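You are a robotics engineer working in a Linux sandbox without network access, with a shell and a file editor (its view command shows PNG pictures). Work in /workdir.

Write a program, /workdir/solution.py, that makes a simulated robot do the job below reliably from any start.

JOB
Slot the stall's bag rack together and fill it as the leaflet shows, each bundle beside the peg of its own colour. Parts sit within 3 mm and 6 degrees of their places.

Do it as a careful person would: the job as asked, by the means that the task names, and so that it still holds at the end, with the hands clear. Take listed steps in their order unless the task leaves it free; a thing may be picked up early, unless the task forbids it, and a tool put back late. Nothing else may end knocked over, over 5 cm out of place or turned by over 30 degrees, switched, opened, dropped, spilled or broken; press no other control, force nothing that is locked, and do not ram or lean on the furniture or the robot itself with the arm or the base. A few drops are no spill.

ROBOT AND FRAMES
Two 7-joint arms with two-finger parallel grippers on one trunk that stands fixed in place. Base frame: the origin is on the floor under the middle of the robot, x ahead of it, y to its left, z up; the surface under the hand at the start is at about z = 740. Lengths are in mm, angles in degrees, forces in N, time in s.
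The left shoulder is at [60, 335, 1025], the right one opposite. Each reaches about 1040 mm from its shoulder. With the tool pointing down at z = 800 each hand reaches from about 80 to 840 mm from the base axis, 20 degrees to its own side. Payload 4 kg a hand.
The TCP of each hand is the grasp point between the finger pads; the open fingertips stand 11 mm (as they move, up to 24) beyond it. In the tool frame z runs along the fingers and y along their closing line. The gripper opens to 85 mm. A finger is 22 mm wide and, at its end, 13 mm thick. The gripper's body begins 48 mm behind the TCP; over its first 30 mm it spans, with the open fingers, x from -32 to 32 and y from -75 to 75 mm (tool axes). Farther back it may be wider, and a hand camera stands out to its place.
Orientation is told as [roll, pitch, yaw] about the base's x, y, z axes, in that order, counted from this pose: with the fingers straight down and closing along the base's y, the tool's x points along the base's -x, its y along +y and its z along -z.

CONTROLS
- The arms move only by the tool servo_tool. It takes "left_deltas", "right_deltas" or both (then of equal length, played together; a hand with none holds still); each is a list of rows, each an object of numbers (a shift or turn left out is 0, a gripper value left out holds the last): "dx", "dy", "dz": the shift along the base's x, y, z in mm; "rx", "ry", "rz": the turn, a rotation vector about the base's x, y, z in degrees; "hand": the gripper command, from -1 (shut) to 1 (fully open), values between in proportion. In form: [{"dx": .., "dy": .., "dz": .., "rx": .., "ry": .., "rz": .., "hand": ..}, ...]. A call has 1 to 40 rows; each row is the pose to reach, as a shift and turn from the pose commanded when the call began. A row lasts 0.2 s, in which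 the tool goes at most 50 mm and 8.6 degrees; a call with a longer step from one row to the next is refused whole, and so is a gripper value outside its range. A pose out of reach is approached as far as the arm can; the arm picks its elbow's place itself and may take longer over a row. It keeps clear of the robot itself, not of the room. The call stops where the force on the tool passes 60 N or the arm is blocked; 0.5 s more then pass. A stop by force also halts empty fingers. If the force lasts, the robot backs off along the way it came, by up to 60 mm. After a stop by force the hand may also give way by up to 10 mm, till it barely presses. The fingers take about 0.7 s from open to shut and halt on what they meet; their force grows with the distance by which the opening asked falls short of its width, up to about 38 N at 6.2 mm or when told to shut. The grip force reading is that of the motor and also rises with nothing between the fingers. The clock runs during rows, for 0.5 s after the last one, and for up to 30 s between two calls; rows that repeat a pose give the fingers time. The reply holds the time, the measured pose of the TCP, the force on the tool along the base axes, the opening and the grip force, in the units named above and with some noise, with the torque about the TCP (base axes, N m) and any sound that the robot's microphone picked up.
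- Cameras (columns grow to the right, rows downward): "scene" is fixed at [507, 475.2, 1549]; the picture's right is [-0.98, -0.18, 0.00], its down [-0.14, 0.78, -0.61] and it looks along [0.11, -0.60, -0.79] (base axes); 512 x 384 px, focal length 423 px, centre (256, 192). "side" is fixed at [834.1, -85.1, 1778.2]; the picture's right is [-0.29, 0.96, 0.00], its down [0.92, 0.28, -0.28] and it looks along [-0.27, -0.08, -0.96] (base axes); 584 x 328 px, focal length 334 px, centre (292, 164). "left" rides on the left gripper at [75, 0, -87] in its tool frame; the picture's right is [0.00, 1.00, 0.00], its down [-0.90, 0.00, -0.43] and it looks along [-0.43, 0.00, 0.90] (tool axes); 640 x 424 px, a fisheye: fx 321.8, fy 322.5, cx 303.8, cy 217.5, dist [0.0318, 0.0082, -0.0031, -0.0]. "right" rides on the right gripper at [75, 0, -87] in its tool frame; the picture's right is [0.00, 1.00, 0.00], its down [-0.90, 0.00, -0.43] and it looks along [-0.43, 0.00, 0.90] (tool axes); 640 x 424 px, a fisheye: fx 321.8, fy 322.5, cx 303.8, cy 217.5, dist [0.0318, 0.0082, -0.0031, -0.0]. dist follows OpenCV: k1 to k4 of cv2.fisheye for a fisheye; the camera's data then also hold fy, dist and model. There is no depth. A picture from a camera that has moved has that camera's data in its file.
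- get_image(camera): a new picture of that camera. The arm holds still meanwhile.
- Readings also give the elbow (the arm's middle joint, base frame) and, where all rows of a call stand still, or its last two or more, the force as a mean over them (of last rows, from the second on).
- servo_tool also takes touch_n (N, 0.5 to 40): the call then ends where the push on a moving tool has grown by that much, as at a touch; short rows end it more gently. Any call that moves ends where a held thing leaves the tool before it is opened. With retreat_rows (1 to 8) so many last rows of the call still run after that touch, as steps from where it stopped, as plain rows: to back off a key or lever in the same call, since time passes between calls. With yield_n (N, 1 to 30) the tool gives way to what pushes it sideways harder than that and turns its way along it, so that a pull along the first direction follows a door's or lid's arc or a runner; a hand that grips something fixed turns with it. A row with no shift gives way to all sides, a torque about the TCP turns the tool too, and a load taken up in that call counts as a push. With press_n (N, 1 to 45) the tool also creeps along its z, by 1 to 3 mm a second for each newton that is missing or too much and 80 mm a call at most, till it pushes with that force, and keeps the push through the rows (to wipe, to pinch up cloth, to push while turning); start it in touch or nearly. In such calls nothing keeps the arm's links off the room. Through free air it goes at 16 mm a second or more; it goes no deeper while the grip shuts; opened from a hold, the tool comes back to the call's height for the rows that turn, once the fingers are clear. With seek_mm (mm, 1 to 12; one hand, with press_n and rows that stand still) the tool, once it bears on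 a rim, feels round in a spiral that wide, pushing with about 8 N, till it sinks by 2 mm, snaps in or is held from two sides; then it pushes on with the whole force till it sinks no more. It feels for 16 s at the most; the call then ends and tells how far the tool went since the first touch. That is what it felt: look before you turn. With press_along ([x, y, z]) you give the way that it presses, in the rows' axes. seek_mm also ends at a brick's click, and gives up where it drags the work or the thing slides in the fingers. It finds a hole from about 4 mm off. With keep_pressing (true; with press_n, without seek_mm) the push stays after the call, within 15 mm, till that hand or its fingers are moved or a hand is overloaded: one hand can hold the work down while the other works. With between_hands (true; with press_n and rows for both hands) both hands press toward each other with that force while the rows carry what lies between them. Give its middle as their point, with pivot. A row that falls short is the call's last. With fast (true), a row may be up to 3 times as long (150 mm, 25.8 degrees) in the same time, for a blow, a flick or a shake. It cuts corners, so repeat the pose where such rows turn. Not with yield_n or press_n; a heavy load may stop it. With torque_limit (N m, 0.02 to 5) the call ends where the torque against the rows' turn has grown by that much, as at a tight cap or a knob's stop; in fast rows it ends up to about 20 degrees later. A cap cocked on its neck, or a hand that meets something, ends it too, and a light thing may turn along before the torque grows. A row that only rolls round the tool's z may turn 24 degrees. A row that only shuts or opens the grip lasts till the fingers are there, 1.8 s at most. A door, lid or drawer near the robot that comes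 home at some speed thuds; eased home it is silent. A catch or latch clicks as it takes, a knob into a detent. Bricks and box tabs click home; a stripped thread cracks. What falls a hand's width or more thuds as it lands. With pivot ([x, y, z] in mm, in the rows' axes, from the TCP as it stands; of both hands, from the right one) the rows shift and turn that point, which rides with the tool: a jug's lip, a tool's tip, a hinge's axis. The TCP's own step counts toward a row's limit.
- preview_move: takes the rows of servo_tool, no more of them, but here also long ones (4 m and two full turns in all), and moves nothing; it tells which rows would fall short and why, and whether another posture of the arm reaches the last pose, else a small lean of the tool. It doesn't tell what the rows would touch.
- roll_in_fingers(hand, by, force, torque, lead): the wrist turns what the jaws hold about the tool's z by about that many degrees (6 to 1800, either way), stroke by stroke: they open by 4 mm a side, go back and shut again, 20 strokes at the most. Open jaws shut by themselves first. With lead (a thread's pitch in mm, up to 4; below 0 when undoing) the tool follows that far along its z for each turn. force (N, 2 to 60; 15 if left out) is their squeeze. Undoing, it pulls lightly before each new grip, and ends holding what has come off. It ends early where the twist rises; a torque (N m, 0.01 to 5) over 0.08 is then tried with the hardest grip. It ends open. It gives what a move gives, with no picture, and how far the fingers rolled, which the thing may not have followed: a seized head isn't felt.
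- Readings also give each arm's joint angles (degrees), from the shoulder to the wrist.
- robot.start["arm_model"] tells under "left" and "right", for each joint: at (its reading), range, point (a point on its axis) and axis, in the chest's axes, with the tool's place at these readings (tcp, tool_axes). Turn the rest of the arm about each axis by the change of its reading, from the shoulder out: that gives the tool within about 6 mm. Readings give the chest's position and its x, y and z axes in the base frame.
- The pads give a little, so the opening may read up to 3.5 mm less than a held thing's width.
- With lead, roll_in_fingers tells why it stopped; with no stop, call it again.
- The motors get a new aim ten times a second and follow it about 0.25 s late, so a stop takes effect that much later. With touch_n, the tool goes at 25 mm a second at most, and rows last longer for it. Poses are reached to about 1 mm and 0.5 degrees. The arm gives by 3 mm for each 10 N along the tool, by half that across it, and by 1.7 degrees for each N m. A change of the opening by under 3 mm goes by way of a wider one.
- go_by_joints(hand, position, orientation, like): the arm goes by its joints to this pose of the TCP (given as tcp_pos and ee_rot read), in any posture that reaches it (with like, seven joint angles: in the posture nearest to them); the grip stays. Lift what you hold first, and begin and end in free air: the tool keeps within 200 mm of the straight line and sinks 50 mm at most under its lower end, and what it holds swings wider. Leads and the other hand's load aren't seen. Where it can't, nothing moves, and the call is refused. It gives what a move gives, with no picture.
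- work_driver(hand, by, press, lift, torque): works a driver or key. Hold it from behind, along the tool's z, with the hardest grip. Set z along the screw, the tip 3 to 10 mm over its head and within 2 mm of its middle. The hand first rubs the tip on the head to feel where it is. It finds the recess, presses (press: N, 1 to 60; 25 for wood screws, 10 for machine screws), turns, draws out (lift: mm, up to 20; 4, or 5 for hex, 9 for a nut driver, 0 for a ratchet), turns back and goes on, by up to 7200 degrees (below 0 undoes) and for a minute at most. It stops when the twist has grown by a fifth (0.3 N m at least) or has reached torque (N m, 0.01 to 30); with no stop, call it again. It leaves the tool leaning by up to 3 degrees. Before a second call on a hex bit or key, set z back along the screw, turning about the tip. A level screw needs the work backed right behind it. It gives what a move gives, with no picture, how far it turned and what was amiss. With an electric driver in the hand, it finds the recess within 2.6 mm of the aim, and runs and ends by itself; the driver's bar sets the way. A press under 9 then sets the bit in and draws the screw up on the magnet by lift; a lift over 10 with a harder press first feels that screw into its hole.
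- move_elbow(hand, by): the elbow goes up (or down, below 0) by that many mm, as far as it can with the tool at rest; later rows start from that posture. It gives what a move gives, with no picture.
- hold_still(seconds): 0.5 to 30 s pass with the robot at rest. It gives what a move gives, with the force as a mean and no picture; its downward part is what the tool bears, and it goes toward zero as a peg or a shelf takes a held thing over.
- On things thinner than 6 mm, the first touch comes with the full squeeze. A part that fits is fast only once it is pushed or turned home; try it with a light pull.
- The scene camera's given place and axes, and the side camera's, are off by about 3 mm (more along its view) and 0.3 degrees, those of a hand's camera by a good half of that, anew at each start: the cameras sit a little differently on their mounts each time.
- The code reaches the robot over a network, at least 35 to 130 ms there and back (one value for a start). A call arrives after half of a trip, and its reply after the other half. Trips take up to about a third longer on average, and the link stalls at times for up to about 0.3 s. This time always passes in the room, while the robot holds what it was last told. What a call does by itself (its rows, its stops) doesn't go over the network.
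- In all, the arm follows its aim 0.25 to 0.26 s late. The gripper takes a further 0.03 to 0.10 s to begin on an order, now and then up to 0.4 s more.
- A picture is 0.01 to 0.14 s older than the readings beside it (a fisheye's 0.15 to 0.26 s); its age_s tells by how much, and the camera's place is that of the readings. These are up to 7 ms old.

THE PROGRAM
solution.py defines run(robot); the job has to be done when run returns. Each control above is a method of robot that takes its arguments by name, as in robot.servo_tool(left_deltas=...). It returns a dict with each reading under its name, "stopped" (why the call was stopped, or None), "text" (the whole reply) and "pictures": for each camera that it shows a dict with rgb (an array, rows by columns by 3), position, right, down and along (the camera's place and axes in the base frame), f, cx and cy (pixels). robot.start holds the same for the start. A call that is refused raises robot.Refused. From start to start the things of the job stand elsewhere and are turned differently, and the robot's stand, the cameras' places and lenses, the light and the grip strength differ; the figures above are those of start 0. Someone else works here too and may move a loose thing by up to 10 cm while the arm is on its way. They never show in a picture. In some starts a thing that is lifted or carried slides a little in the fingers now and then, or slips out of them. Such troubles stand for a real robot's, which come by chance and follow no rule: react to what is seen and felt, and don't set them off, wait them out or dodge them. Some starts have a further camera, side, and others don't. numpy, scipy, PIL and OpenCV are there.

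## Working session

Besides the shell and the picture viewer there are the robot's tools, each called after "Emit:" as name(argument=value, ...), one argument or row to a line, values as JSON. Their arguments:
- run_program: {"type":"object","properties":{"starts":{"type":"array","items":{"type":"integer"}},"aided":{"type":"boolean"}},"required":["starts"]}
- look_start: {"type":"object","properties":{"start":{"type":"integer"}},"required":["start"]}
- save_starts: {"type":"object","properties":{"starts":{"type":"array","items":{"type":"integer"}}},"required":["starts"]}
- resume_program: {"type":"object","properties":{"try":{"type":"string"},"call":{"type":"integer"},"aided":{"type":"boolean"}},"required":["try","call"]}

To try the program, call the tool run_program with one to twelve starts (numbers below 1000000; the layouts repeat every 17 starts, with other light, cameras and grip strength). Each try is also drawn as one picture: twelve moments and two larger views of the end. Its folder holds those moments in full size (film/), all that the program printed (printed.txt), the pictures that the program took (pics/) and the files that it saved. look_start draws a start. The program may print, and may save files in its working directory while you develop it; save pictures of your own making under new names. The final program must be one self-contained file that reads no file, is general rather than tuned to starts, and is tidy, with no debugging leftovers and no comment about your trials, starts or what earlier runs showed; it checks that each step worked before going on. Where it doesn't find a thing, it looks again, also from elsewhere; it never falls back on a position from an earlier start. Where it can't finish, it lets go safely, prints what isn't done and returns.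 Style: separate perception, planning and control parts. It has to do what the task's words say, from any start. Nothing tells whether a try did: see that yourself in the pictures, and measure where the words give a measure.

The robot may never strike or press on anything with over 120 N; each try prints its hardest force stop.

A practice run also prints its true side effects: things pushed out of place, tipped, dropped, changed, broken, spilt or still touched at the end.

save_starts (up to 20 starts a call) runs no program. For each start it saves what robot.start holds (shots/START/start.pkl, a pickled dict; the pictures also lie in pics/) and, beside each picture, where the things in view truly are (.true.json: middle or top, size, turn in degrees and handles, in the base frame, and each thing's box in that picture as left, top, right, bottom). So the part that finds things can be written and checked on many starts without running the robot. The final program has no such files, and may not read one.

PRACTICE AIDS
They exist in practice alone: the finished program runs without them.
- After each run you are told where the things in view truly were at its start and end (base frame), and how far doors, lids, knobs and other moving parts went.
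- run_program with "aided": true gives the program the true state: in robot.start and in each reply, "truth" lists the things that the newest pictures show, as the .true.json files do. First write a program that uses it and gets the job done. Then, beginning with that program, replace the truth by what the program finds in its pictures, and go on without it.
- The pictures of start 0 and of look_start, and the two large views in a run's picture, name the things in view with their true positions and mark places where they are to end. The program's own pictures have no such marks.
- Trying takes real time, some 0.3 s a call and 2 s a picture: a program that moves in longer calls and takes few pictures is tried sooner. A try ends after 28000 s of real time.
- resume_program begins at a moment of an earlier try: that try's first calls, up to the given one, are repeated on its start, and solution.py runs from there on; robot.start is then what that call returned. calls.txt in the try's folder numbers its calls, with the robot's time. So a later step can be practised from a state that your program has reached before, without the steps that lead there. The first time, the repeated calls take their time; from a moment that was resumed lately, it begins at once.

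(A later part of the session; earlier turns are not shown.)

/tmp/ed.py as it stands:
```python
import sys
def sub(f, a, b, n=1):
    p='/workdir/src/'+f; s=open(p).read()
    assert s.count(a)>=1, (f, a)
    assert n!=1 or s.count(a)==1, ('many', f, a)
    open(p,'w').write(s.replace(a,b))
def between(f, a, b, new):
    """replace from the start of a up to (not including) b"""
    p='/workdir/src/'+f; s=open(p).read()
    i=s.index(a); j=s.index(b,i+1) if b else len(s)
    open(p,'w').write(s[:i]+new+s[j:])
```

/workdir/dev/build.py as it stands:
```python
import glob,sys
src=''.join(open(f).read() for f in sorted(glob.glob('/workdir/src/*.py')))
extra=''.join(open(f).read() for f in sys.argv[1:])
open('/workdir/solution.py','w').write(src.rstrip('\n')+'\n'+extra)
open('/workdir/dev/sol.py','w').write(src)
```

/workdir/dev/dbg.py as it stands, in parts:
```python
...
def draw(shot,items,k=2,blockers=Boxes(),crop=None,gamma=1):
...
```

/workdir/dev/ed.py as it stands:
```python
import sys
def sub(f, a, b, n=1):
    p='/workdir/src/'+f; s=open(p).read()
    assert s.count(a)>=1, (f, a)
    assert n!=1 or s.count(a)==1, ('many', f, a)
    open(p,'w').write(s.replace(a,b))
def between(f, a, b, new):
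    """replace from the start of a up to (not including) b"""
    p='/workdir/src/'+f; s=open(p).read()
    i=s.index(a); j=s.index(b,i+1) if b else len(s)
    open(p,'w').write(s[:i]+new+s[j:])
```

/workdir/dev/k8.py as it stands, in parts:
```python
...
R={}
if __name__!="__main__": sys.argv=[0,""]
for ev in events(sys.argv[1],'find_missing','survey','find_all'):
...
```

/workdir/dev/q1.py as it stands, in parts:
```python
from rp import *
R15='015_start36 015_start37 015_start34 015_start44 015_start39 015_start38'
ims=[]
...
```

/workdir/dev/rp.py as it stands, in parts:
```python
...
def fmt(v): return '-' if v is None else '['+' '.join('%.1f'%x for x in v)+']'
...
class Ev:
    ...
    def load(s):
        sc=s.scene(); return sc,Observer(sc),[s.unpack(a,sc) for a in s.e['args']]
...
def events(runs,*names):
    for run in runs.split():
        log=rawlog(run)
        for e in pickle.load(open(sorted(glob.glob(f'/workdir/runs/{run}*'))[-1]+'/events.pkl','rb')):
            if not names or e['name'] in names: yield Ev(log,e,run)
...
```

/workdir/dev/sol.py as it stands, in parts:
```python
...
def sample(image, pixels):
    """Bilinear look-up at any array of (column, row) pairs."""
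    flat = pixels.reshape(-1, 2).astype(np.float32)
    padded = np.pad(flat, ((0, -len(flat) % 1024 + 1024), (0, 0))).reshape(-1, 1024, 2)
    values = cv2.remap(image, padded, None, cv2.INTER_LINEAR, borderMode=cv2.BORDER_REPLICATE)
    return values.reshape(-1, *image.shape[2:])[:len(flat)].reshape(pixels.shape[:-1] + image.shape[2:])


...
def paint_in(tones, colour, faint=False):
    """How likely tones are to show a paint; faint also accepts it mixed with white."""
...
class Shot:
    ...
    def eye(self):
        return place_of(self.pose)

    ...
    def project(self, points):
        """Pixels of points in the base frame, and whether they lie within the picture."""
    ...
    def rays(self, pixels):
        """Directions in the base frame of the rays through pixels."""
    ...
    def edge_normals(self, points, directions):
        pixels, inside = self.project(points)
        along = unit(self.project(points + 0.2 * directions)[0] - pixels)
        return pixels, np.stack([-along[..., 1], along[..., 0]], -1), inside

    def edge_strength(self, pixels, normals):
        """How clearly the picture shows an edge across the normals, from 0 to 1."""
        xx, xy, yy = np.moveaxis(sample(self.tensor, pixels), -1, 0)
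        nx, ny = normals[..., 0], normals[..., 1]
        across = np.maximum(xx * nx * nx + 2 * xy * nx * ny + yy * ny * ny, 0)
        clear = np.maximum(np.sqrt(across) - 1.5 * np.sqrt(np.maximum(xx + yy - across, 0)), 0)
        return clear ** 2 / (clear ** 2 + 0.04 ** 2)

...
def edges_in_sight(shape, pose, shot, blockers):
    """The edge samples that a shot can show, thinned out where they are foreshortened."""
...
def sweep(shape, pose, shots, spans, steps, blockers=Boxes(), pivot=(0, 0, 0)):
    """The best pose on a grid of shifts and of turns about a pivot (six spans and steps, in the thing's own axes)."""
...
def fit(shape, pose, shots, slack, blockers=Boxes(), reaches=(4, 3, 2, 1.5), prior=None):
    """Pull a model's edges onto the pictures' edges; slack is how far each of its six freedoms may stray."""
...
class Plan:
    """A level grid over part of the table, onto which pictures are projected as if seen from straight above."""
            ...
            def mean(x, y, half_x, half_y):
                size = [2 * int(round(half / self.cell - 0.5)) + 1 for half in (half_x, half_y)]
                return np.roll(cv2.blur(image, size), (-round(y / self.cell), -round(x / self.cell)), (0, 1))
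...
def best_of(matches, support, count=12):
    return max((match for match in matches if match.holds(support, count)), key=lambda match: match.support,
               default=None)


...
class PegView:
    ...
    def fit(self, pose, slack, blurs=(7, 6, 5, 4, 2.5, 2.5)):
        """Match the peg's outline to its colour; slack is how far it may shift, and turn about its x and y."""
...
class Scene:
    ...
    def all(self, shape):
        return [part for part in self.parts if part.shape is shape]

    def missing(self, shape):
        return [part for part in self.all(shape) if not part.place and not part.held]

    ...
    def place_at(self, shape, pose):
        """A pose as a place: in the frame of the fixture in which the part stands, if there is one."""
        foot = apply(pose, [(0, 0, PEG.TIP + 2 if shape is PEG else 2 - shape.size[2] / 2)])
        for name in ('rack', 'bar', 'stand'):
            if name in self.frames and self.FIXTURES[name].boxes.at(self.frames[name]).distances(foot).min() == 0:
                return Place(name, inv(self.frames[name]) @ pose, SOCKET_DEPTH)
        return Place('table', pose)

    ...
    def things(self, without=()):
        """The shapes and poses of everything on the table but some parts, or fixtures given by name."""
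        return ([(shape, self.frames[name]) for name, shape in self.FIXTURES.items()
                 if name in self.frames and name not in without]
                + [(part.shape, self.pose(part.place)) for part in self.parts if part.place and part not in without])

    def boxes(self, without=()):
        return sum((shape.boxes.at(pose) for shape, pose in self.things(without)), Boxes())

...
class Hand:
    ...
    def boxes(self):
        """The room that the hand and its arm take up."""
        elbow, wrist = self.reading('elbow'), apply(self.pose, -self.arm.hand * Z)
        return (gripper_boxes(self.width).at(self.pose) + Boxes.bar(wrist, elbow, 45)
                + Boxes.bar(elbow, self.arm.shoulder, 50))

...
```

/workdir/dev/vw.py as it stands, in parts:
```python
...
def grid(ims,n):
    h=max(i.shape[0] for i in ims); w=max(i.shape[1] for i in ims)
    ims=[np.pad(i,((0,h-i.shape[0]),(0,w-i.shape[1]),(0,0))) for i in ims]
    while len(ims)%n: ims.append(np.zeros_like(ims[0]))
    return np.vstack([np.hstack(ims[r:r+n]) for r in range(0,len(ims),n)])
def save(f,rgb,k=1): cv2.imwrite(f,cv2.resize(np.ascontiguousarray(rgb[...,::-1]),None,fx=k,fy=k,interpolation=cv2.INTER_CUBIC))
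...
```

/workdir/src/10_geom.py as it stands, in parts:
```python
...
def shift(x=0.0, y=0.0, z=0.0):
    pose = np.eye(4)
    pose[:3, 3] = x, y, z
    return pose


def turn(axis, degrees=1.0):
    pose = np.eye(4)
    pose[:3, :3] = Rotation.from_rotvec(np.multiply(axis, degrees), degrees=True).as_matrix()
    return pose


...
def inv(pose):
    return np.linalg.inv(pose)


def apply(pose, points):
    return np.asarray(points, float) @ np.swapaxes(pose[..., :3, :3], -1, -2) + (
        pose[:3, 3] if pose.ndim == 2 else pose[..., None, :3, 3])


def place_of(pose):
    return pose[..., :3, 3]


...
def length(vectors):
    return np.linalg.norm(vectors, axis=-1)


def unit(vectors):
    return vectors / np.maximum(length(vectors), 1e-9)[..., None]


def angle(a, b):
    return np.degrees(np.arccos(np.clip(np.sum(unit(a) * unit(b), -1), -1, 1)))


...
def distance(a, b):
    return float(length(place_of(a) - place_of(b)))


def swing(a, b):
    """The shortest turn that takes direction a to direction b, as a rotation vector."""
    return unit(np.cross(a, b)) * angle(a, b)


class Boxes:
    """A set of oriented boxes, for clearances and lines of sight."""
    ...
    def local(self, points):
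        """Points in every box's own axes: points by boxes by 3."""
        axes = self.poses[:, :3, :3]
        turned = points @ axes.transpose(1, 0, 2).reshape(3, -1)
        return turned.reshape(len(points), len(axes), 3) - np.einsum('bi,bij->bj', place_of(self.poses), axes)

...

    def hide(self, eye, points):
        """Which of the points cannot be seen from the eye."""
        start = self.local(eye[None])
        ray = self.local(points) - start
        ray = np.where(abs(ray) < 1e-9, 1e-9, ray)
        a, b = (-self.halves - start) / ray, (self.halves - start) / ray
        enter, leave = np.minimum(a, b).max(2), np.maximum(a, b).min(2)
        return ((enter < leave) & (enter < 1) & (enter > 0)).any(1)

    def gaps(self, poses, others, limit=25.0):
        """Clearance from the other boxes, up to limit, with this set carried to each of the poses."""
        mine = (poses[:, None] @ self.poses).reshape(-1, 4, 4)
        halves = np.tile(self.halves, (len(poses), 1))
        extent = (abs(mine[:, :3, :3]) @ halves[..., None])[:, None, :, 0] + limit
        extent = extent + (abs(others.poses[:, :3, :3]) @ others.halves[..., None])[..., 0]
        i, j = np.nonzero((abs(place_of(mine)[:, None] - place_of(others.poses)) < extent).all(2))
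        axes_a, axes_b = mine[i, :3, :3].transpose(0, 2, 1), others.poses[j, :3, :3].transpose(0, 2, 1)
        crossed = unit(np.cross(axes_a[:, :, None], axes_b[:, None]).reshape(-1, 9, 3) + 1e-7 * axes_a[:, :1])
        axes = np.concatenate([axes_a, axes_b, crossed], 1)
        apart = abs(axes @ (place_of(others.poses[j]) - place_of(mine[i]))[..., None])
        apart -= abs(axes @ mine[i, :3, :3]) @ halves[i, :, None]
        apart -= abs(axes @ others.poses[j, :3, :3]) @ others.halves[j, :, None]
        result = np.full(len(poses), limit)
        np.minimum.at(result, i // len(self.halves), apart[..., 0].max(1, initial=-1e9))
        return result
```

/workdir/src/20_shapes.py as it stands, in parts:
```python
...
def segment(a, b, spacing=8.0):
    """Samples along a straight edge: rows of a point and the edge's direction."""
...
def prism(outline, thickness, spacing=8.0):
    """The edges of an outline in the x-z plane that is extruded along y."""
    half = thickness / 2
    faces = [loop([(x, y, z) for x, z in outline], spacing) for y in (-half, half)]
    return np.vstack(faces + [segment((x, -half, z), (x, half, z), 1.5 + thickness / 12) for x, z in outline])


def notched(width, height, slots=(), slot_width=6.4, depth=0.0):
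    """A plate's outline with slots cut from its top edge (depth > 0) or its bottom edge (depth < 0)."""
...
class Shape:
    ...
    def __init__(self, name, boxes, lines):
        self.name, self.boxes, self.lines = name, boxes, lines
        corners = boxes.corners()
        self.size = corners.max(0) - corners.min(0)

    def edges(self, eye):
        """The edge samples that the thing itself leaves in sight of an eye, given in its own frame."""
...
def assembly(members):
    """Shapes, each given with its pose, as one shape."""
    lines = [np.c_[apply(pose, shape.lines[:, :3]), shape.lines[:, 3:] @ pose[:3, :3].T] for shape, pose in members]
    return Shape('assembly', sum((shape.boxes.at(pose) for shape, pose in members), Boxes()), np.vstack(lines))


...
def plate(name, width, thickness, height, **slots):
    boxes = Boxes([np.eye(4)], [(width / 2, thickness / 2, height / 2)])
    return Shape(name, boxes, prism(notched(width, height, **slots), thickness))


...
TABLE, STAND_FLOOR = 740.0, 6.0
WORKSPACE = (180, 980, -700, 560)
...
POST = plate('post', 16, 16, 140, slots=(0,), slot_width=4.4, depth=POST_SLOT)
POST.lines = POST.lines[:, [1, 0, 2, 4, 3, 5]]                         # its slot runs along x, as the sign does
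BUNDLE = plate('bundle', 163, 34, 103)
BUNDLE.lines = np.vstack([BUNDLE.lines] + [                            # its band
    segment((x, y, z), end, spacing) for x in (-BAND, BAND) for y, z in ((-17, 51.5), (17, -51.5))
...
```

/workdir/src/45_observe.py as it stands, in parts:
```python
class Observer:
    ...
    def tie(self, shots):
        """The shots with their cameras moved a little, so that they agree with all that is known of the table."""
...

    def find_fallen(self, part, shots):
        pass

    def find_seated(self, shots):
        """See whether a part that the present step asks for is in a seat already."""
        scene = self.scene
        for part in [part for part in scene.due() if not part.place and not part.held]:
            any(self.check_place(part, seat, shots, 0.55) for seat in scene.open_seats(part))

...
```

View /workdir/v/a.png

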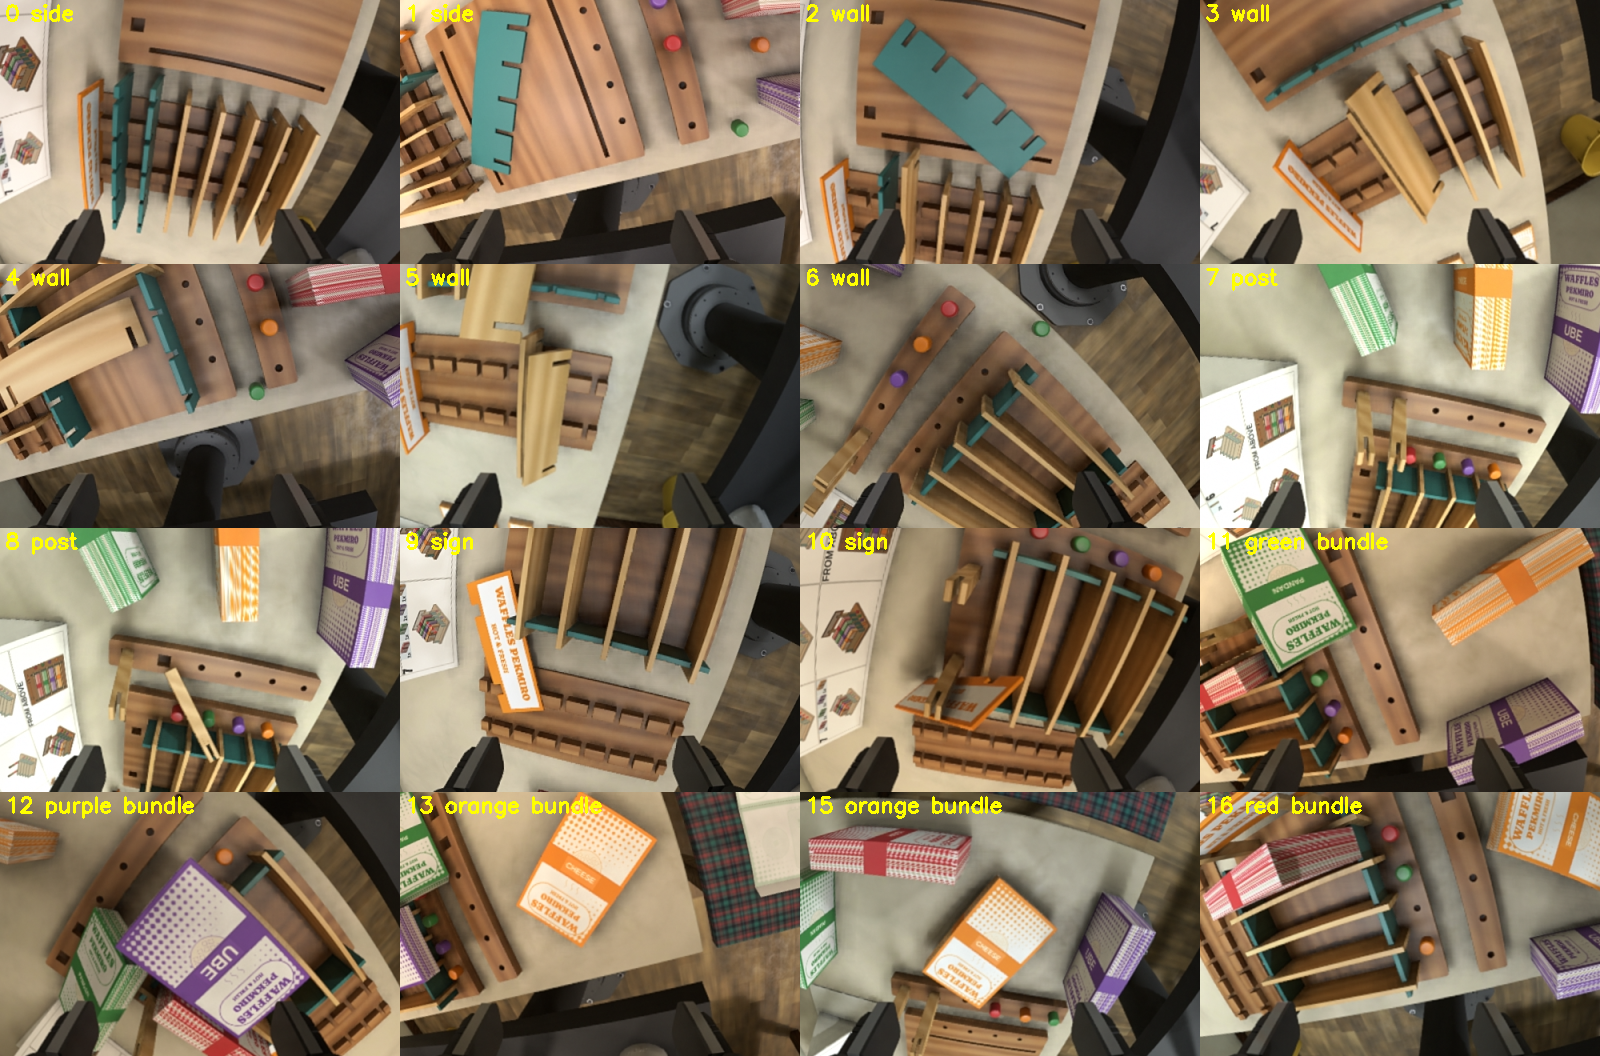

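```bash
cd /workdir/dev; export OMP_NUM_THREADS=1; PYTHONPATH=. python3 - <<'E'
from ed import *
between('10_geom.py',"    def hide(self","    def gaps(",'''    def entries(self, eye, points):
        """Where the rays from an eye through points first enter a box, as shares of the way to the points."""
        start = self.local(eye[None])
        ray = self.local(points) - start
        ray = np.where(abs(ray) < 1e-9, 1e-9, ray)
        a, b = (-self.halves - start) / ray, (self.halves - start) / ray
        enter, leave = np.minimum(a, b).max(2), np.maximum(a, b).min(2)
        return np.where((enter < leave) & (enter > 0), enter, np.inf).min(1, initial=np.inf)

    def hide(self, eye, points):
        """Which of the points cannot be seen from the eye."""
        return self.entries(eye, points) < 1

''')
sub('20_shapes.py','''        self.size = corners.max(0) - corners.min(0)
''','''        self.size = corners.max(0) - corners.min(0)
        self.flips = [np.eye(4), turn(X, 180)]        # the ways round in which it fills the same box
''')
sub('20_shapes.py','''BUNDLE = plate(''','''POST.flips = [flip @ turn(Z, degrees) for flip in POST.flips for degrees in (0, 90)]
BUNDLE = plate(''')
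open('/workdir/src/37_fallen.py','w').write('''

class FreshEdges:
    """The edges in a picture that the known things neither explain nor hide."""

    def __init__(self, shot, known):
        self.shot = copy.copy(shot)
        self.shot.tensor = 1.5 * cv2.GaussianBlur(shot.tensor, (0, 0), 0.9)
        rows, columns = shot.rgb.shape[:2]
        pixels = np.stack(np.meshgrid(np.arange(1, columns, 3), np.arange(1, rows, 3)), -1)
        depth = np.minimum([known.boxes.entries(shot.eye, shot.eye + shot.rays(row)) for row in pixels], 2000)
        self.depth = cv2.resize(np.float32(depth) + 3, (columns, rows), interpolation=cv2.INTER_NEAREST)
        explained = np.uint8(shot.masked)
        lines = edges_in_sight(known, np.eye(4), shot, Boxes())
        strokes = shot.project(lines[:, None, :3] + np.array([[-7], [7]]) * lines[:, None, 3:])[0]
        cv2.polylines(explained, np.round(strokes).astype(np.int32), False, 1, 2)
        self.depth[explained > 0] = 0

    def open(self, points):
        pixels, inside = self.shot.project(points)
        return inside & (length(points - self.shot.eye) < sample(self.depth, pixels))

    def evidence(self, points, directions):
        """How far the picture speaks for (above 0) or against (below 0) edges through points."""
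        pixels, normals, _ = self.shot.edge_normals(points, directions)
        return (self.shot.edge_strength(pixels, normals) - 0.35) * self.open(points)

    def segments(self, plan, colour):
        """The straight edges that border on a paint, as pairs of points on a plan."""
        pixels, inside = self.shot.project(plan.points)
        tones = sample(self.shot.tones, pixels) * inside[..., None]
        layers = (150 + 70 * tones[..., 2], 128 + 130 * (tones[..., 0] - tones[..., 1]))
        found = [cv2.createLineSegmentDetector().detect(np.uint8(np.clip(layer, 0, 255)))[0] for layer in layers]
        ends = np.concatenate([np.zeros((0, 1, 4))] + [ends for ends in found if ends is not None]).reshape(-1, 2, 2)
        ends = plan.points[0, 0] + np.pad(ends * plan.cell, ((0, 0), (0, 0), (0, 1)))
        ends = ends[length(ends[:, 1] - ends[:, 0]) > 35]
        points = np.linspace(ends[:, 0], ends[:, 1], 9, axis=1)
        across = 2.5 * np.cross(Z, unit(ends[:, 1] - ends[:, 0]))[:, None]
        paint = np.maximum(self.shot.paint(colour), paint_in(self.shot.tones, colour, faint=True))
        painted = np.max([sample(paint, self.shot.project(points + side)[0]).mean(1) for side in (-across, across)], 0)
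        pixels, inside = self.shot.project(points)
        return ends[(painted > 0.3) & ((inside & (sample(self.depth, pixels) > 1)).mean(1) > 0.6)]


def lines_in_space(views, colour, longest, count=14):
    """The clearest straight edges that the pictures agree on, as pairs of end points."""
    plan = Plan(WORKSPACE, TABLE + 50, 1.2)
    segments = [view.segments(plan, colour) - view.shot.eye for view in views]
    lines = [np.zeros((0, 2, 3))]
    for i, j in itertools.combinations(range(len(views)), 2):
        pairs = np.stack(np.broadcast_arrays(segments[i][:, None], segments[j][None]), 2).reshape(-1, 2, 2, 3)
        eyes = np.array([views[i].shot.eye, views[j].shot.eye])
        normals = unit(np.cross(pairs[:, :, 0], pairs[:, :, 1]))
        facing = np.sum(pairs * normals[:, ::-1, None], -1)
        reach = np.sum((eyes[::-1] - eyes) * normals[:, ::-1], -1)[..., None] / np.where(facing == 0, 1e-9, facing)
        ends = (eyes[:, None] + reach[..., None] * pairs).reshape(-1, 4, 3)
        direction = np.cross(normals[:, 0], normals[:, 1])
        along = np.sum(ends * unit(direction)[:, None], -1)
        apart = (along[:, :2].min(1) > along[:, 2:].max(1) - 25) | (along[:, 2:].min(1) > along[:, :2].max(1) - 25)
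        good = (~apart & (length(direction) > 0.2) & (np.ptp(along, axis=1) < longest + 10)
                & (abs(ends[..., 2] - TABLE - 100) < 103).all(1))
        lines.append(np.take_along_axis(ends, along.argsort(1)[:, [0, 3], None], 1)[good])
    lines = np.concatenate(lines)
    spans = lines[:, 1] - lines[:, 0]
    points = np.linspace(lines[:, 0], lines[:, 1], 10, axis=1)[:, 1:-1]
    scores = sum(view.evidence(points, unit(spans)[:, None]).sum(1) for view in views) * np.sqrt(length(spans))
    best = []
    while len(best) < count and scores.max(initial=0) > 0:
        a, b = lines[scores.argmax()]
        best.append((a, b))
        scores[(length(np.cross(lines - a, unit(b - a))) < 4).all(1)] = 0
    return best


def box_evidence(views, halves, lines, poses):
    """The evidence for a box's edges at each of many poses."""
    points, directions = apply(poses, lines[:, :3]), lines[:, 3:] @ poses[:, :3, :3].transpose(0, 2, 1)
    faces = np.sign(lines[:, :3]) * (abs(lines[:, :3]) > halves - 0.01)
    total = np.zeros(len(poses))
    for view in views:
        if view.shot.project(points[0])[1].any():
            eyes = np.einsum('ni,nij->nj', view.shot.eye - place_of(poses), poses[:, :3, :3])
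            total += (view.evidence(points, directions) * (eyes[:, None] * faces > halves).any(-1)).sum(1)
    return np.where(place_of(poses)[:, 2] - abs(poses[:, 2, :3]) @ halves > TABLE - 4, total, -np.inf)


def boxes_on_line(views, halves, a, b):
    """The likeliest poses of a box (longest along x) that has a long edge on a line, each with its evidence."""
    span = min(length(b - a) / 2, halves[0])
    frame = shift(*(a + b) / 2) @ turn(swing(X, b - a))
    rolls = np.array([turn(X, degrees) for degrees in np.arange(0, 360, 70 / halves[1:].max())])
    corners = [(y * halves[1], z * halves[2]) for y in (-1, 1) for z in (-1, 1)]
    rails = np.vstack([segment((-span, y, z), (span, y, z), span / 3) for y, z in corners])
    whole = prism(notched(2 * halves[0], 2 * halves[2]), 2 * halves[1], 10.0)
    slides = np.array([shift(x) for x in np.arange(span - halves[0] - 6, halves[0] - span + 6, 2.0)])
    found = []
    for corner in corners[:2]:
        poses = frame @ rolls @ shift(0, *corner)
        scores = box_evidence(views, halves, rails, poses)
        peaks = np.flatnonzero((scores == ndimage.maximum_filter1d(scores, 9, mode='wrap')) & np.isfinite(scores))
        for pose in poses[peaks[np.argsort(-scores[peaks])[:2]]]:
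            scores_along = box_evidence(views, halves, whole, pose @ slides)
            found.append((scores_along.max(), pose @ slides[scores_along.argmax()]))
    return found


def way_round(shape, pose, shots, blockers):
    """The best fit of a part that fills the box at a pose, trying each way round."""
    matches = [fit(shape, pose @ flip, shots, np.full(6, 2.0), blockers, (2, 1.5)) for flip in shape.flips]
    return max(matches, key=lambda match: match.support + 0.015 * match.pose[2, 2])


def find_in_any_pose(shape, colour, shots, known):
    """A plate, post or bundle however it lies, from the edges that the known things leave unexplained."""
    views = [FreshEdges(shot, known) for shot in shots]
    lengthwise = turn(Y, 90) if shape is POST else np.eye(4)
    halves = abs(lengthwise[:3, :3]) @ shape.size / 2
    found = [entry for a, b in lines_in_space(views, colour, shape.size.max())
             for entry in boxes_on_line(views, halves, a, b)]
    poses = []
    for _, pose in sorted(found, key=lambda entry: -entry[0]):
        if len(poses) < 6 and all(distance(pose, other) > 4 for other in poses):
            poses.append(pose)
    poses = [fit(shape, pose @ lengthwise, shots, np.full(6, 4.0), known.boxes).pose for pose in poses]
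    whole = prism(notched(2 * halves[0], 2 * halves[2]), 2 * halves[1], 10.0)
    scores = [box_evidence(views, halves, whole, (pose @ inv(lengthwise))[None])[0] for pose in poses]
    print('   fallen', [(round(s), place_of(p).round()) for s, p in sorted(zip(scores, poses), key=lambda e: -e[0]) if s > -1e9][:3])  # DBG
    if max(scores, default=0) < 15:
        return None
    return best_of([way_round(shape, poses[np.argmax(scores)], shots, known.boxes)], 0.45, 60)
''')
between('45_observe.py',"    def find_fallen(","    def find_seated(",'''    def find_fallen(self, part, shots):
        scene = self.scene
        if match := find_in_any_pose(part.shape, part.colour, shots, assembly(scene.things())):
            part.place = scene.place_at(part.shape, match.pose)
        return match

''')
E
python3 build.py; cat > q2.py <<'E'
from rp import *
R15='015_start36 015_start37 015_start34 015_start44 015_start39 015_start38'
TR={0:[(560,122,780)],1:[(479,-83,765),(560,122,780)],2:[(526,89,794)],3:[(549,311,783)],4:[(572,-80,802)],5:[(572,-80,802),(519,143,783)],6:[(426,30,821)],7:[(663,-170,816)],8:[(569,-113,796),(663,-170,816)],9:[(663,167,764)],10:[(548,103,830)],11:[(550,-110,797)],12:[(412,-37,843)],13:[(403,-343,757)],15:[(600,-291,771)],16:[(0,0,0)]}
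def cases(sel):
    for n,ev in enumerate(events(R15,'find_fallen')):
        if n in sel and n in TR:
            sc,ob,(part,shots)=ev.load()
            for p in sc.parts:
                if p.place and p.place.local[0,3]>1500: p.place=p.seat=None
            yield n,ev,sc,ob,part,shots
if __name__=='__main__':
  for n,ev,sc,ob,part,shots in cases(eval(sys.argv[1])):
    t0=time.time(); shots=ob.tie(shots); t1=time.time()
    if len(sys.argv)>2: shots=shots[:11]
    parts=[part]+[p for p in sc.missing(part.shape) if p is not part and len(TR[n])>1][:1]; its=[]; kb=sc.boxes()
    for p in parts:
        m=ob.find_fallen(p,shots)
        print(n,p,m and (fmt(min((place_of(m.pose)-t for t in TR[n]),key=length)),round(angle(m.pose[:3,2],Z)),round(m.support,2),m.count),'t',round(t1-t0),round(time.time()-t1),flush=True)
        if m: its.append((p.shape,m.pose)); pickle.dump(m.pose,open(f'/tmp/fall_{n}_{len(its)}.pkl','wb'))
    im=cv2.resize(draw(shots[-2],its,k=2,blockers=kb,crop=(70,570,0,330)),(500,330),interpolation=cv2.INTER_AREA); cv2.putText(im,f'{n}',(5,20),0,.7,(255,255,0),2); cv2.imwrite(f'/tmp/q2_{n:02d}.png',im)
E
python3 q2.py "range(0,17,2)" > /tmp/o1 2>&1 & python3 q2.py "range(1,17,2)" > /tmp/o2 2>&1; wait; cat /tmp/o1 /tmp/o2 | sed 's/array(//g; s/\])/]/g; s/\. /,/g;s/  */ /g'
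```

```text
 fallen [(299, [560., 121., 780.]), (299, [560., 121., 780.]), (299, [560., 121., 780.])]
0 side ('[0.4 -0.7 0.0]', 0, 0.8, 1342) t 2 9
 fallen [(311, [527., 88., 794.]), (311, [527., 88., 794.]), (206, [535., 81., 794.])]
2 wall ('[0.5 -0.7 -0.4]', 0, 0.87, 1008) t 1 8
 fallen [(232, [573., -80., 802.]), (231, [573., -80., 802.]), (94, [637., -87., 801.])]
4 wall ('[0.8 -0.3 -0.2]', 90, 0.85, 866) t 2 9
 fallen [(257, [426., 31., 822.]), (191, [425., 31., 817.]), (164, [429., 31., 822.])]
6 wall ('[0.1 0.7 0.7]', 0, 0.9, 758) t 2 9
 fallen [(241, [ 569., -113., 796.]), (231, [ 569., -113., 796.]), (95, [ 569., -106., 784.])]
8 post ('[0.3 0.3 0.1]', 68, 0.86, 857) t 1 7
 fallen [(164, [ 663., -170., 817.]), (164, [ 663., -170., 817.]), (104, [ 777., -127., 754.])]
8 post ('[-0.2 0.0 0.3]', 10, 0.8, 700) t 1 15
 fallen [(216, [547., 106., 831.]), (204, [548., 108., 831.]), (131, [554., 98., 830.])]
10 sign ('[-1.1 3.0 1.1]', 40, 0.56, 955) t 2 10
 fallen [(210, [411., -36., 843.]), (210, [411., -36., 843.]), (164, [415., -37., 840.])]
12 purple bundle ('[-0.6 0.8 0.1]', 90, 0.78, 913) t 1 10
 fallen [(188, [649., 27., 838.]), (187, [649., 27., 838.]), (113, [643., 28., 835.])]
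16 red bundle ('[648.9 26.7 837.8]', 20, 0.86, 865) t 1 9
 fallen [(382, [479., -83., 764.]), (382, [479., -83., 764.]), (382, [479., -83., 764.])]
1 side ('[-0.1 -0.0 -1.0]', 90, 0.85, 1310) t 1 9
 fallen [(224, [559., 122., 780.]), (223, [559., 122., 780.]), (152, [560., 122., 788.])]
1 side ('[-0.7 0.4 -0.6]', 0, 0.77, 942) t 1 17
 fallen [(220, [553., 312., 792.]), (217, [554., 311., 790.]), (198, [553., 311., 779.])]
3 wall ('[4.2 0.5 8.9]', 42, 0.45, 1114) t 1 8
 fallen [(162, [525., 143., 788.]), (140, [525., 125., 788.]), (134, [617., -47., 748.])]
5 wall None t 1 9
 fallen [(162, [525., 143., 788.]), (140, [525., 125., 788.]), (134, [617., -47., 748.])]
5 wall None t 1 18
 fallen [(164, [ 663., -169., 816.]), (103, [ 778., -124., 753.]), (99, [ 661., -169., 828.])]
7 post ('[-0.4 0.9 0.3]', 10, 0.84, 600) t 1 8
 fallen [(252, [663., 167., 765.]), (228, [664., 167., 770.]), (223, [667., 169., 763.])]
9 sign ('[-0.4 -0.1 1.1]', 91, 0.92, 1025) t 1 8
 fallen [(341, [ 549., -110., 797.]), (341, [ 549., -110., 797.]), (99, [ 546., -102., 781.])]
11 green bundle ('[-0.6 0.4 0.0]', 42, 0.86, 1471) t 1 10
 fallen [(495, [ 403., -343., 756.]), (495, [ 403., -343., 756.]), (351, [ 403., -343., 760.])]
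13 orange bundle ('[-0.4 0.4 -1.2]', 89, 0.88, 1588) t 1 8
 fallen [(546, [ 601., -290., 771.]), (544, [ 601., -290., 771.]), (224, [ 599., -291., 782.])]
15 orange bundle ('[0.8 0.6 -0.3]', 90, 0.89, 1587) t 2 9
```

```bash
cd /workdir/dev; export OMP_NUM_THREADS=1; cat > q3.py <<'E'
from q2 import *
ims=[]
for n,ev,sc,ob,part,shots in cases(eval(sys.argv[1])):
    shots=ob.tie(shots); known=assembly(sc.things()); views=[FreshEdges(s,known) for s in shots]
    L=lines_in_space(views,part.colour,part.shape.size.max()); print(n,[(a.round().astype(int).tolist(),b.round().astype(int).tolist()) for a,b in L][:8])
    for k in eval(sys.argv[2]):
        s=shots[k]; im=draw(s,[(known,np.eye(4),(255,0,255))],k=2)
        try: im2=draw(s,[(part.shape,pickle.load(open(f'/tmp/fall_{n}_1.pkl','rb')))],k=2,blockers=known.boxes); m=(im2==(0,255,255)).all(2)|(im2[...,0]<im2[...,2]-60); im[m]=im2[m]
        except Exception: pass
        for a,b in L: cv2.polylines(im,[((s.project(np.linspace(a,b,9))[0]+.5)*2*16).astype(np.int32)],False,(0,0,255),1,cv2.LINE_AA,4)
        u,v=s.project(np.array(TR[n][-1],float))[0]; u=int(np.clip(u,130,510)); v=int(np.clip(v,110,310))
        ims.append(im[2*v-220:2*v+220,2*u-260:2*u+260])
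save('../v/a.png',grid(ims,3))
E
python3 q3.py "[3,5,10]" "[-5,-3,-1]"
```

```text
3 [([579, 226, 809], [579, 422, 810]), ([579, 429, 812], [580, 214, 803]), ([527, 396, 762], [525, 228, 763]), ([580, 224, 806], [581, 376, 805]), ([579, 426, 809], [581, 231, 815]), ([579, 229, 819], [580, 428, 808]), ([348, 527, 739], [348, 309, 740]), ([503, 186, 747], [679, 173, 747])]
5 [([550, 25, 808], [550, 225, 807]), ([399, 207, 738], [400, 65, 740]), ([550, 225, 812], [548, 28, 808]), ([550, 22, 810], [549, 226, 803]), ([400, 64, 741], [403, 204, 743]), ([550, 30, 811], [550, 225, 812]), ([550, 223, 807], [549, 23, 803]), ([549, 227, 801], [548, 20, 802])]
10 [([555, 104, 871], [624, 165, 794]), ([602, 156, 740], [488, 55, 867]), ([557, 115, 859], [621, 169, 787]), ([549, 99, 872], [625, 165, 788]), ([622, 168, 794], [559, 114, 865]), ([624, 166, 783], [550, 100, 867]), ([617, 162, 804], [541, 102, 890]), ([628, 162, 781], [548, 91, 871])]
```

View /workdir/v/a.png

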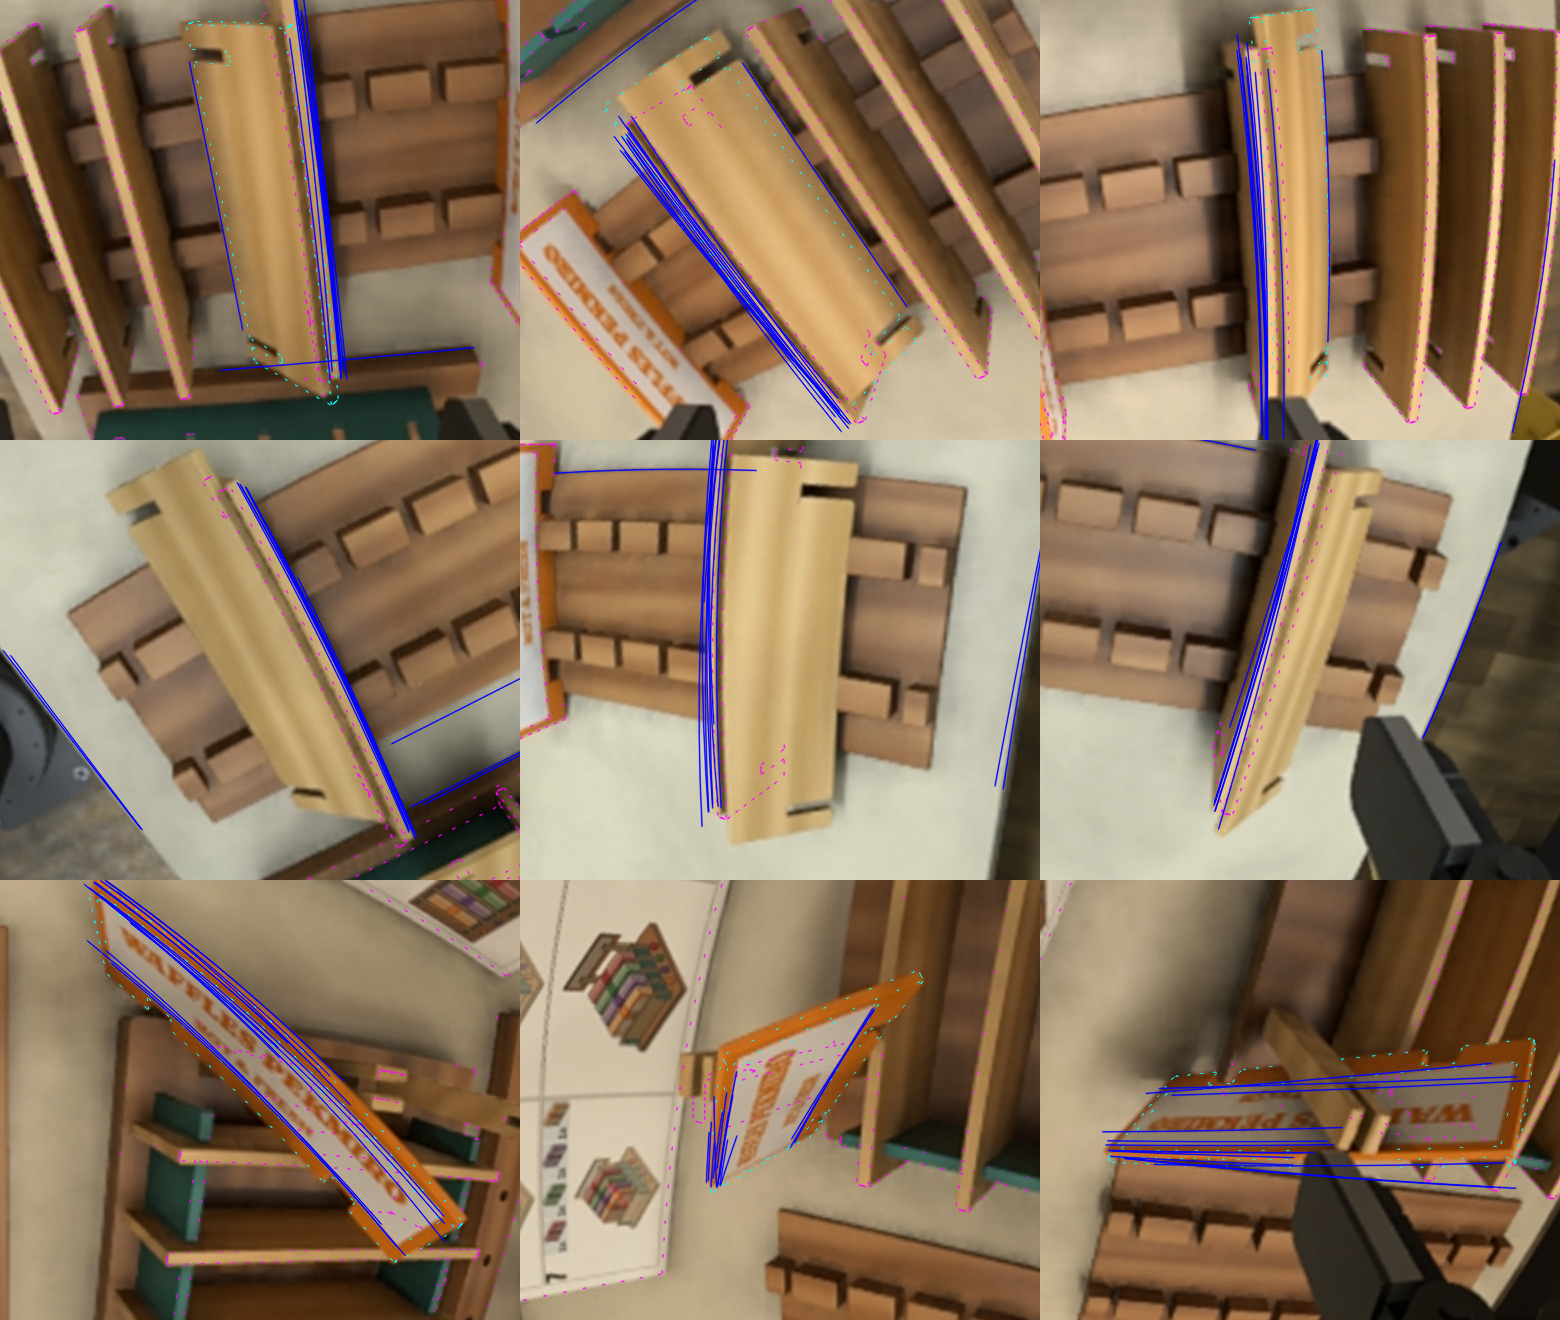

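```bash
cd /workdir/dev; export OMP_NUM_THREADS=1; PYTHONPATH=. python3 - <<'E'
from ed import *
between('37_fallen.py',"def lines_in_space(","def box_evidence(",'''def lines_in_space(views, colour, longest, count=14):
    """The clearest straight edges that the pictures agree on, as pairs of end points."""
    plan = Plan(WORKSPACE, TABLE + 50, 1.2)
    found = [view.segments(plan, colour) for view in views]
    seen_by = np.repeat(np.arange(len(views)), [len(segments) for segments in found])
    eyes = np.array([view.shot.eye for view in views])[seen_by]
    rays = np.concatenate(found) - eyes[:, None]
    normals = unit(np.cross(rays[:, 0], rays[:, 1]))
    facing = rays @ normals.T
    reach = (np.sum(eyes * normals, 1) - eyes @ normals.T)[:, None] / np.where(facing == 0, 1e-9, facing)
    on_table = (abs(eyes[:, 2, None, None] + reach * rays[..., 2:] - TABLE - 100) < 103).all(1)
    i, j = np.nonzero(on_table & on_table.T & (seen_by[:, None] < seen_by) & (abs(normals @ normals.T) < 0.98))
    ends = np.hstack([eyes[a, None] + reach[a, :, b, None] * rays[a] for a, b in ((i, j), (j, i))])
    along = np.sum(ends * unit(np.cross(normals[i], normals[j]))[:, None], -1)
    shared = np.ptp(along[:, :2], axis=1) + np.ptp(along[:, 2:], axis=1) - np.ptp(along, axis=1)
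    good = (shared > 25) & (np.ptp(along, axis=1) < longest + 10)
    i, j, lines = i[good], j[good], np.take_along_axis(ends, along.argsort(1)[:, [0, 3], None], 1)[good]
    spans = lines[:, 1] - lines[:, 0]
    points = np.linspace(lines[:, 0], lines[:, 1], 10, axis=1)[:, 1:-1]
    scores = sum(view.evidence(points, unit(spans)[:, None]).sum(1) for view in views) * np.sqrt(length(spans))
    best = []
    while len(best) < count and scores.max(initial=0) > 0:
        best.append(lines[scores.argmax()])
        planes = unit(np.cross(best[-1][0] - eyes, best[-1][1] - eyes))
        used = (abs(np.sum(rays * planes[:, None], -1)) < 2.0).all(1)
        scores[used[i] | used[j]] = 0
    return best


''')
between('37_fallen.py',"def way_round(",None,'''def ways_round(shape, pose, shots, blockers):
    """Fits of a part that about fills the box at a pose, one for each way round."""
    spans = np.where(np.r_[shape.size, 0, 0, 0] > 40, 6.0, 0.0)
    return [fit(shape, sweep(shape, pose @ flip, shots, spans, np.full(6, 1.5), blockers), shots, np.full(6, 3.0), blockers)
            for flip in shape.flips]


def find_in_any_pose(shape, colour, shots, known):
    """A plate, post or bundle however it lies, from the edges that the known things leave unexplained."""
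    def merit(match):
        lines = [edges_in_sight(shape, match.pose, view.shot, Boxes()) for view in views]
        return match.support ** 2 * sum(view.evidence(apply(match.pose, seen[:, :3]), seen[:, 3:] @ match.pose[:3, :3].T).sum()
                                        for view, seen in zip(views, lines) if len(seen))

    views = [FreshEdges(shot, known) for shot in shots]
    lengthwise = turn(Y, 90) if shape is POST else np.eye(4)
    halves = abs(lengthwise[:3, :3]) @ shape.size / 2
    found = [entry for a, b in lines_in_space(views, colour, shape.size.max())
             for entry in boxes_on_line(views, halves, a, b)]
    poses = []
    for evidence, pose in sorted(found, key=lambda entry: -entry[0]):
        if len(poses) < 4 and evidence > 0 and all(distance(pose, other) > 6 for other in poses):
            poses.append(pose)
    matches = [match for pose in poses for match in ways_round(shape, pose @ lengthwise, shots, known.boxes)]
    print('   fallen', *sorted([(round(merit(m)), round(m.support, 2), place_of(m.pose).round().astype(int).tolist(), round(angle(m.pose[:3, 2], Z))) for m in matches])[::-1][:4])  # DBG
    return best_of([match for match in sorted(matches, key=merit)[-1:] if merit(match) > 15], 0.55, 60)
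''')
sub('20_shapes.py',"BUNDLE.lines = np.vstack","BUNDLE.flips = [np.eye(4)]\nBUNDLE.lines = np.vstack")
E
python3 build.py; python3 q2.py "range(0,17,2)" > /tmp/o1 2>&1 & python3 q2.py "range(1,17,2)" > /tmp/o2 2>&1; wait; cat /tmp/o1 /tmp/o2 | sed 's/array(//g; s/\])/]/g; s/\. /,/g;s/  */ /g; s/, /,/g'
```

```text
 fallen (268,0.79,[560,121,780],0) (156,0.71,[560,121,780],180) (33,0.47,[581,121,786],37) (27,0.42,[581,121,786],143)
0 side ('[0.4 -0.7 0.0]',0,0.79,1341) t 1 10
 fallen (296,0.87,[527,88,794],0) (186,0.74,[527,88,794],180) (79,0.57,[535,81,794],15) (72,0.51,[489,-88,762],88)
2 wall ('[0.5 -0.7 -0.4]',0,0.87,1009) t 1 9
 fallen (247,0.85,[573,-80,802],90) (146,0.74,[573,-80,802],90) (62,0.68,[664,75,745],91) (50,0.64,[660,75,745],89)
4 wall ('[0.8 -0.3 -0.2]',90,0.85,866) t 1 9
 fallen (257,0.9,[426,31,822],0) (253,0.89,[426,31,822],0) (152,0.74,[426,31,822],180) (152,0.74,[426,31,822],180)
6 wall ('[0.1 0.7 0.7]',0,0.9,758) t 2 11
 fallen (231,0.83,[569,-113,796],112) (227,0.86,[569,-113,796],68) (188,0.78,[569,-113,796],68) (171,0.79,[569,-113,796],112)
8 post ('[0.4 0.1 0.1]',112,0.83,954) t 1 9
 fallen (139,0.8,[663,-170,816],10) (138,0.81,[663,-170,816],10) (90,0.78,[663,-170,817],170) (87,0.77,[663,-170,817],170)
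8 post ('[-0.2 -0.0 -0.2]',10,0.8,705) t 1 18
 fallen (234,0.77,[547,105,831],40) (108,0.58,[547,105,830],140) (18,0.33,[553,98,831],41) (15,0.39,[578,88,845],71)
10 sign ('[-0.5 1.8 0.7]',40,0.77,949) t 2 11
 fallen (194,0.79,[411,-36,843],90) (194,0.78,[411,-36,843],90) (20,0.42,[413,-37,864],115) (16,0.39,[409,-37,854],116)
12 purple bundle ('[-0.6 0.8 0.1]',90,0.79,913) t 1 10
 fallen (210,0.86,[649,27,838],20) (76,0.61,[644,27,837],159) (12,0.45,[660,26,836],158) (4,0.38,[675,33,833],158)
16 red bundle ('[648.9 26.7 837.8]',20,0.86,866) t 1 10
 fallen (420,0.85,[479,-83,764],91) (420,0.85,[479,-83,764],90) (169,0.78,[559,122,779],0) (121,0.7,[559,122,780],180)
1 side ('[-0.1 -0.0 -1.0]',90,0.85,1339) t 1 11
 fallen (169,0.78,[559,122,779],0) (121,0.7,[559,122,780],180) (74,0.63,[567,122,780],14) (38,0.55,[569,122,781],163)
1 side ('[-0.7 0.4 -0.8]',0,0.78,937) t 1 20
 fallen (150,0.84,[549,311,783],42) (148,0.83,[549,311,783],42) (95,0.57,[556,311,787],51) (84,0.56,[553,311,779],52)
3 wall ('[0.2 0.0 0.3]',42,0.84,630) t 2 9
 fallen (59,0.61,[614,-47,746],94) (43,0.48,[526,143,769],68) (42,0.46,[522,143,778],48) (33,0.49,[614,-47,746],86)
5 wall ('[41.8 33.3 -55.8]',94,0.61,200) t 1 10
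 fallen (43,0.48,[526,143,769],68) (42,0.46,[522,143,778],48) (31,0.44,[526,143,769],112) (26,0.47,[521,125,781],46)
5 wall None t 1 19
 fallen (139,0.84,[663,-169,816],10) (86,0.78,[663,-169,816],170) (60,0.65,[778,-124,753],90) (58,0.73,[663,-169,816],170)
7 post ('[-0.3 0.9 0.2]',10,0.84,600) t 1 10
 fallen (449,0.92,[663,167,765],91) (165,0.66,[663,167,765],90) (134,0.63,[661,166,756],72) (132,0.63,[661,166,756],73)
9 sign ('[-0.4 -0.1 1.1]',91,0.92,1027) t 1 9
 fallen (401,0.86,[549,-110,797],42) (397,0.86,[549,-110,797],138) (23,0.42,[548,-103,779],117) (20,0.39,[551,-118,804],128)
11 green bundle ('[-0.6 0.4 0.0]',42,0.86,1474) t 1 11
 fallen (608,0.88,[403,-343,756],91) (157,0.53,[403,-343,761],98) (59,0.41,[403,-343,767],106) (20,0.34,[404,-342,781],63)
13 orange bundle ('[-0.4 0.5 -1.2]',91,0.88,1592) t 1 9
 fallen (641,0.89,[601,-290,771],90) (57,0.41,[598,-291,784],111) (28,0.37,[597,-293,793],115) (14,0.35,[598,-295,801],57)
15 orange bundle ('[0.8 0.6 -0.3]',90,0.89,1586) t 1 10
```

```bash
cd /workdir/dev; export OMP_NUM_THREADS=1; rm -f /tmp/fall_5_*; cat > q4.py <<'E'
from q2 import *
ims=[]
for n,ev,sc,ob,part,shots in cases(eval(sys.argv[1])):
    shots=ob.tie(shots); known=assembly(sc.things()); views=[FreshEdges(s,known) for s in shots]
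    L=lines_in_space(views,part.colour,part.shape.size.max()); print(n,[(a.round().astype(int).tolist(),b.round().astype(int).tolist()) for a,b in L])
    plan = Plan(WORKSPACE, TABLE + 50, 1.2)
    for k in eval(sys.argv[2]):
        s=shots[k]; im=draw(s,[],k=2); im[cv2.resize(views[k].depth,None,fx=2,fy=2,interpolation=0)==0]//=2
        for a,b in views[k].segments(plan,part.colour): cv2.polylines(im,[((s.project(np.linspace(a,b,9))[0]+.5)*2*16).astype(np.int32)],False,(0,0,255),1,cv2.LINE_AA,4)
        u,v=s.project(np.array(TR[n][-1],float))[0]; u=int(np.clip(u,130,510)); v=int(np.clip(v,110,310))
        ims.append(im[2*v-220:2*v+220,2*u-260:2*u+260])
save('../v/a.png',grid(ims,3))
E
python3 q4.py "[5]" "[-6,-5,-4,-3,-2,-1]"
```

```text
5 [([550, 25, 808], [550, 225, 807]), ([399, 207, 738], [400, 65, 740]), ([568, -13, 746], [718, -14, 745]), ([547, 22, 804], [547, 230, 804]), ([563, 44, 751], [732, 44, 751]), ([741, 120, 800], [741, 45, 799]), ([740, 109, 789], [740, 41, 789]), ([591, 46, 746], [737, 44, 741]), ([496, 81, 758], [496, 152, 760]), ([604, 18, 837], [539, 18, 835]), ([854, 16, 773], [837, -24, 754]), ([397, -252, 740], [397, -442, 737]), ([538, 39, 810], [497, 39, 761]), ([606, 23, 843], [604, -173, 771])]
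```

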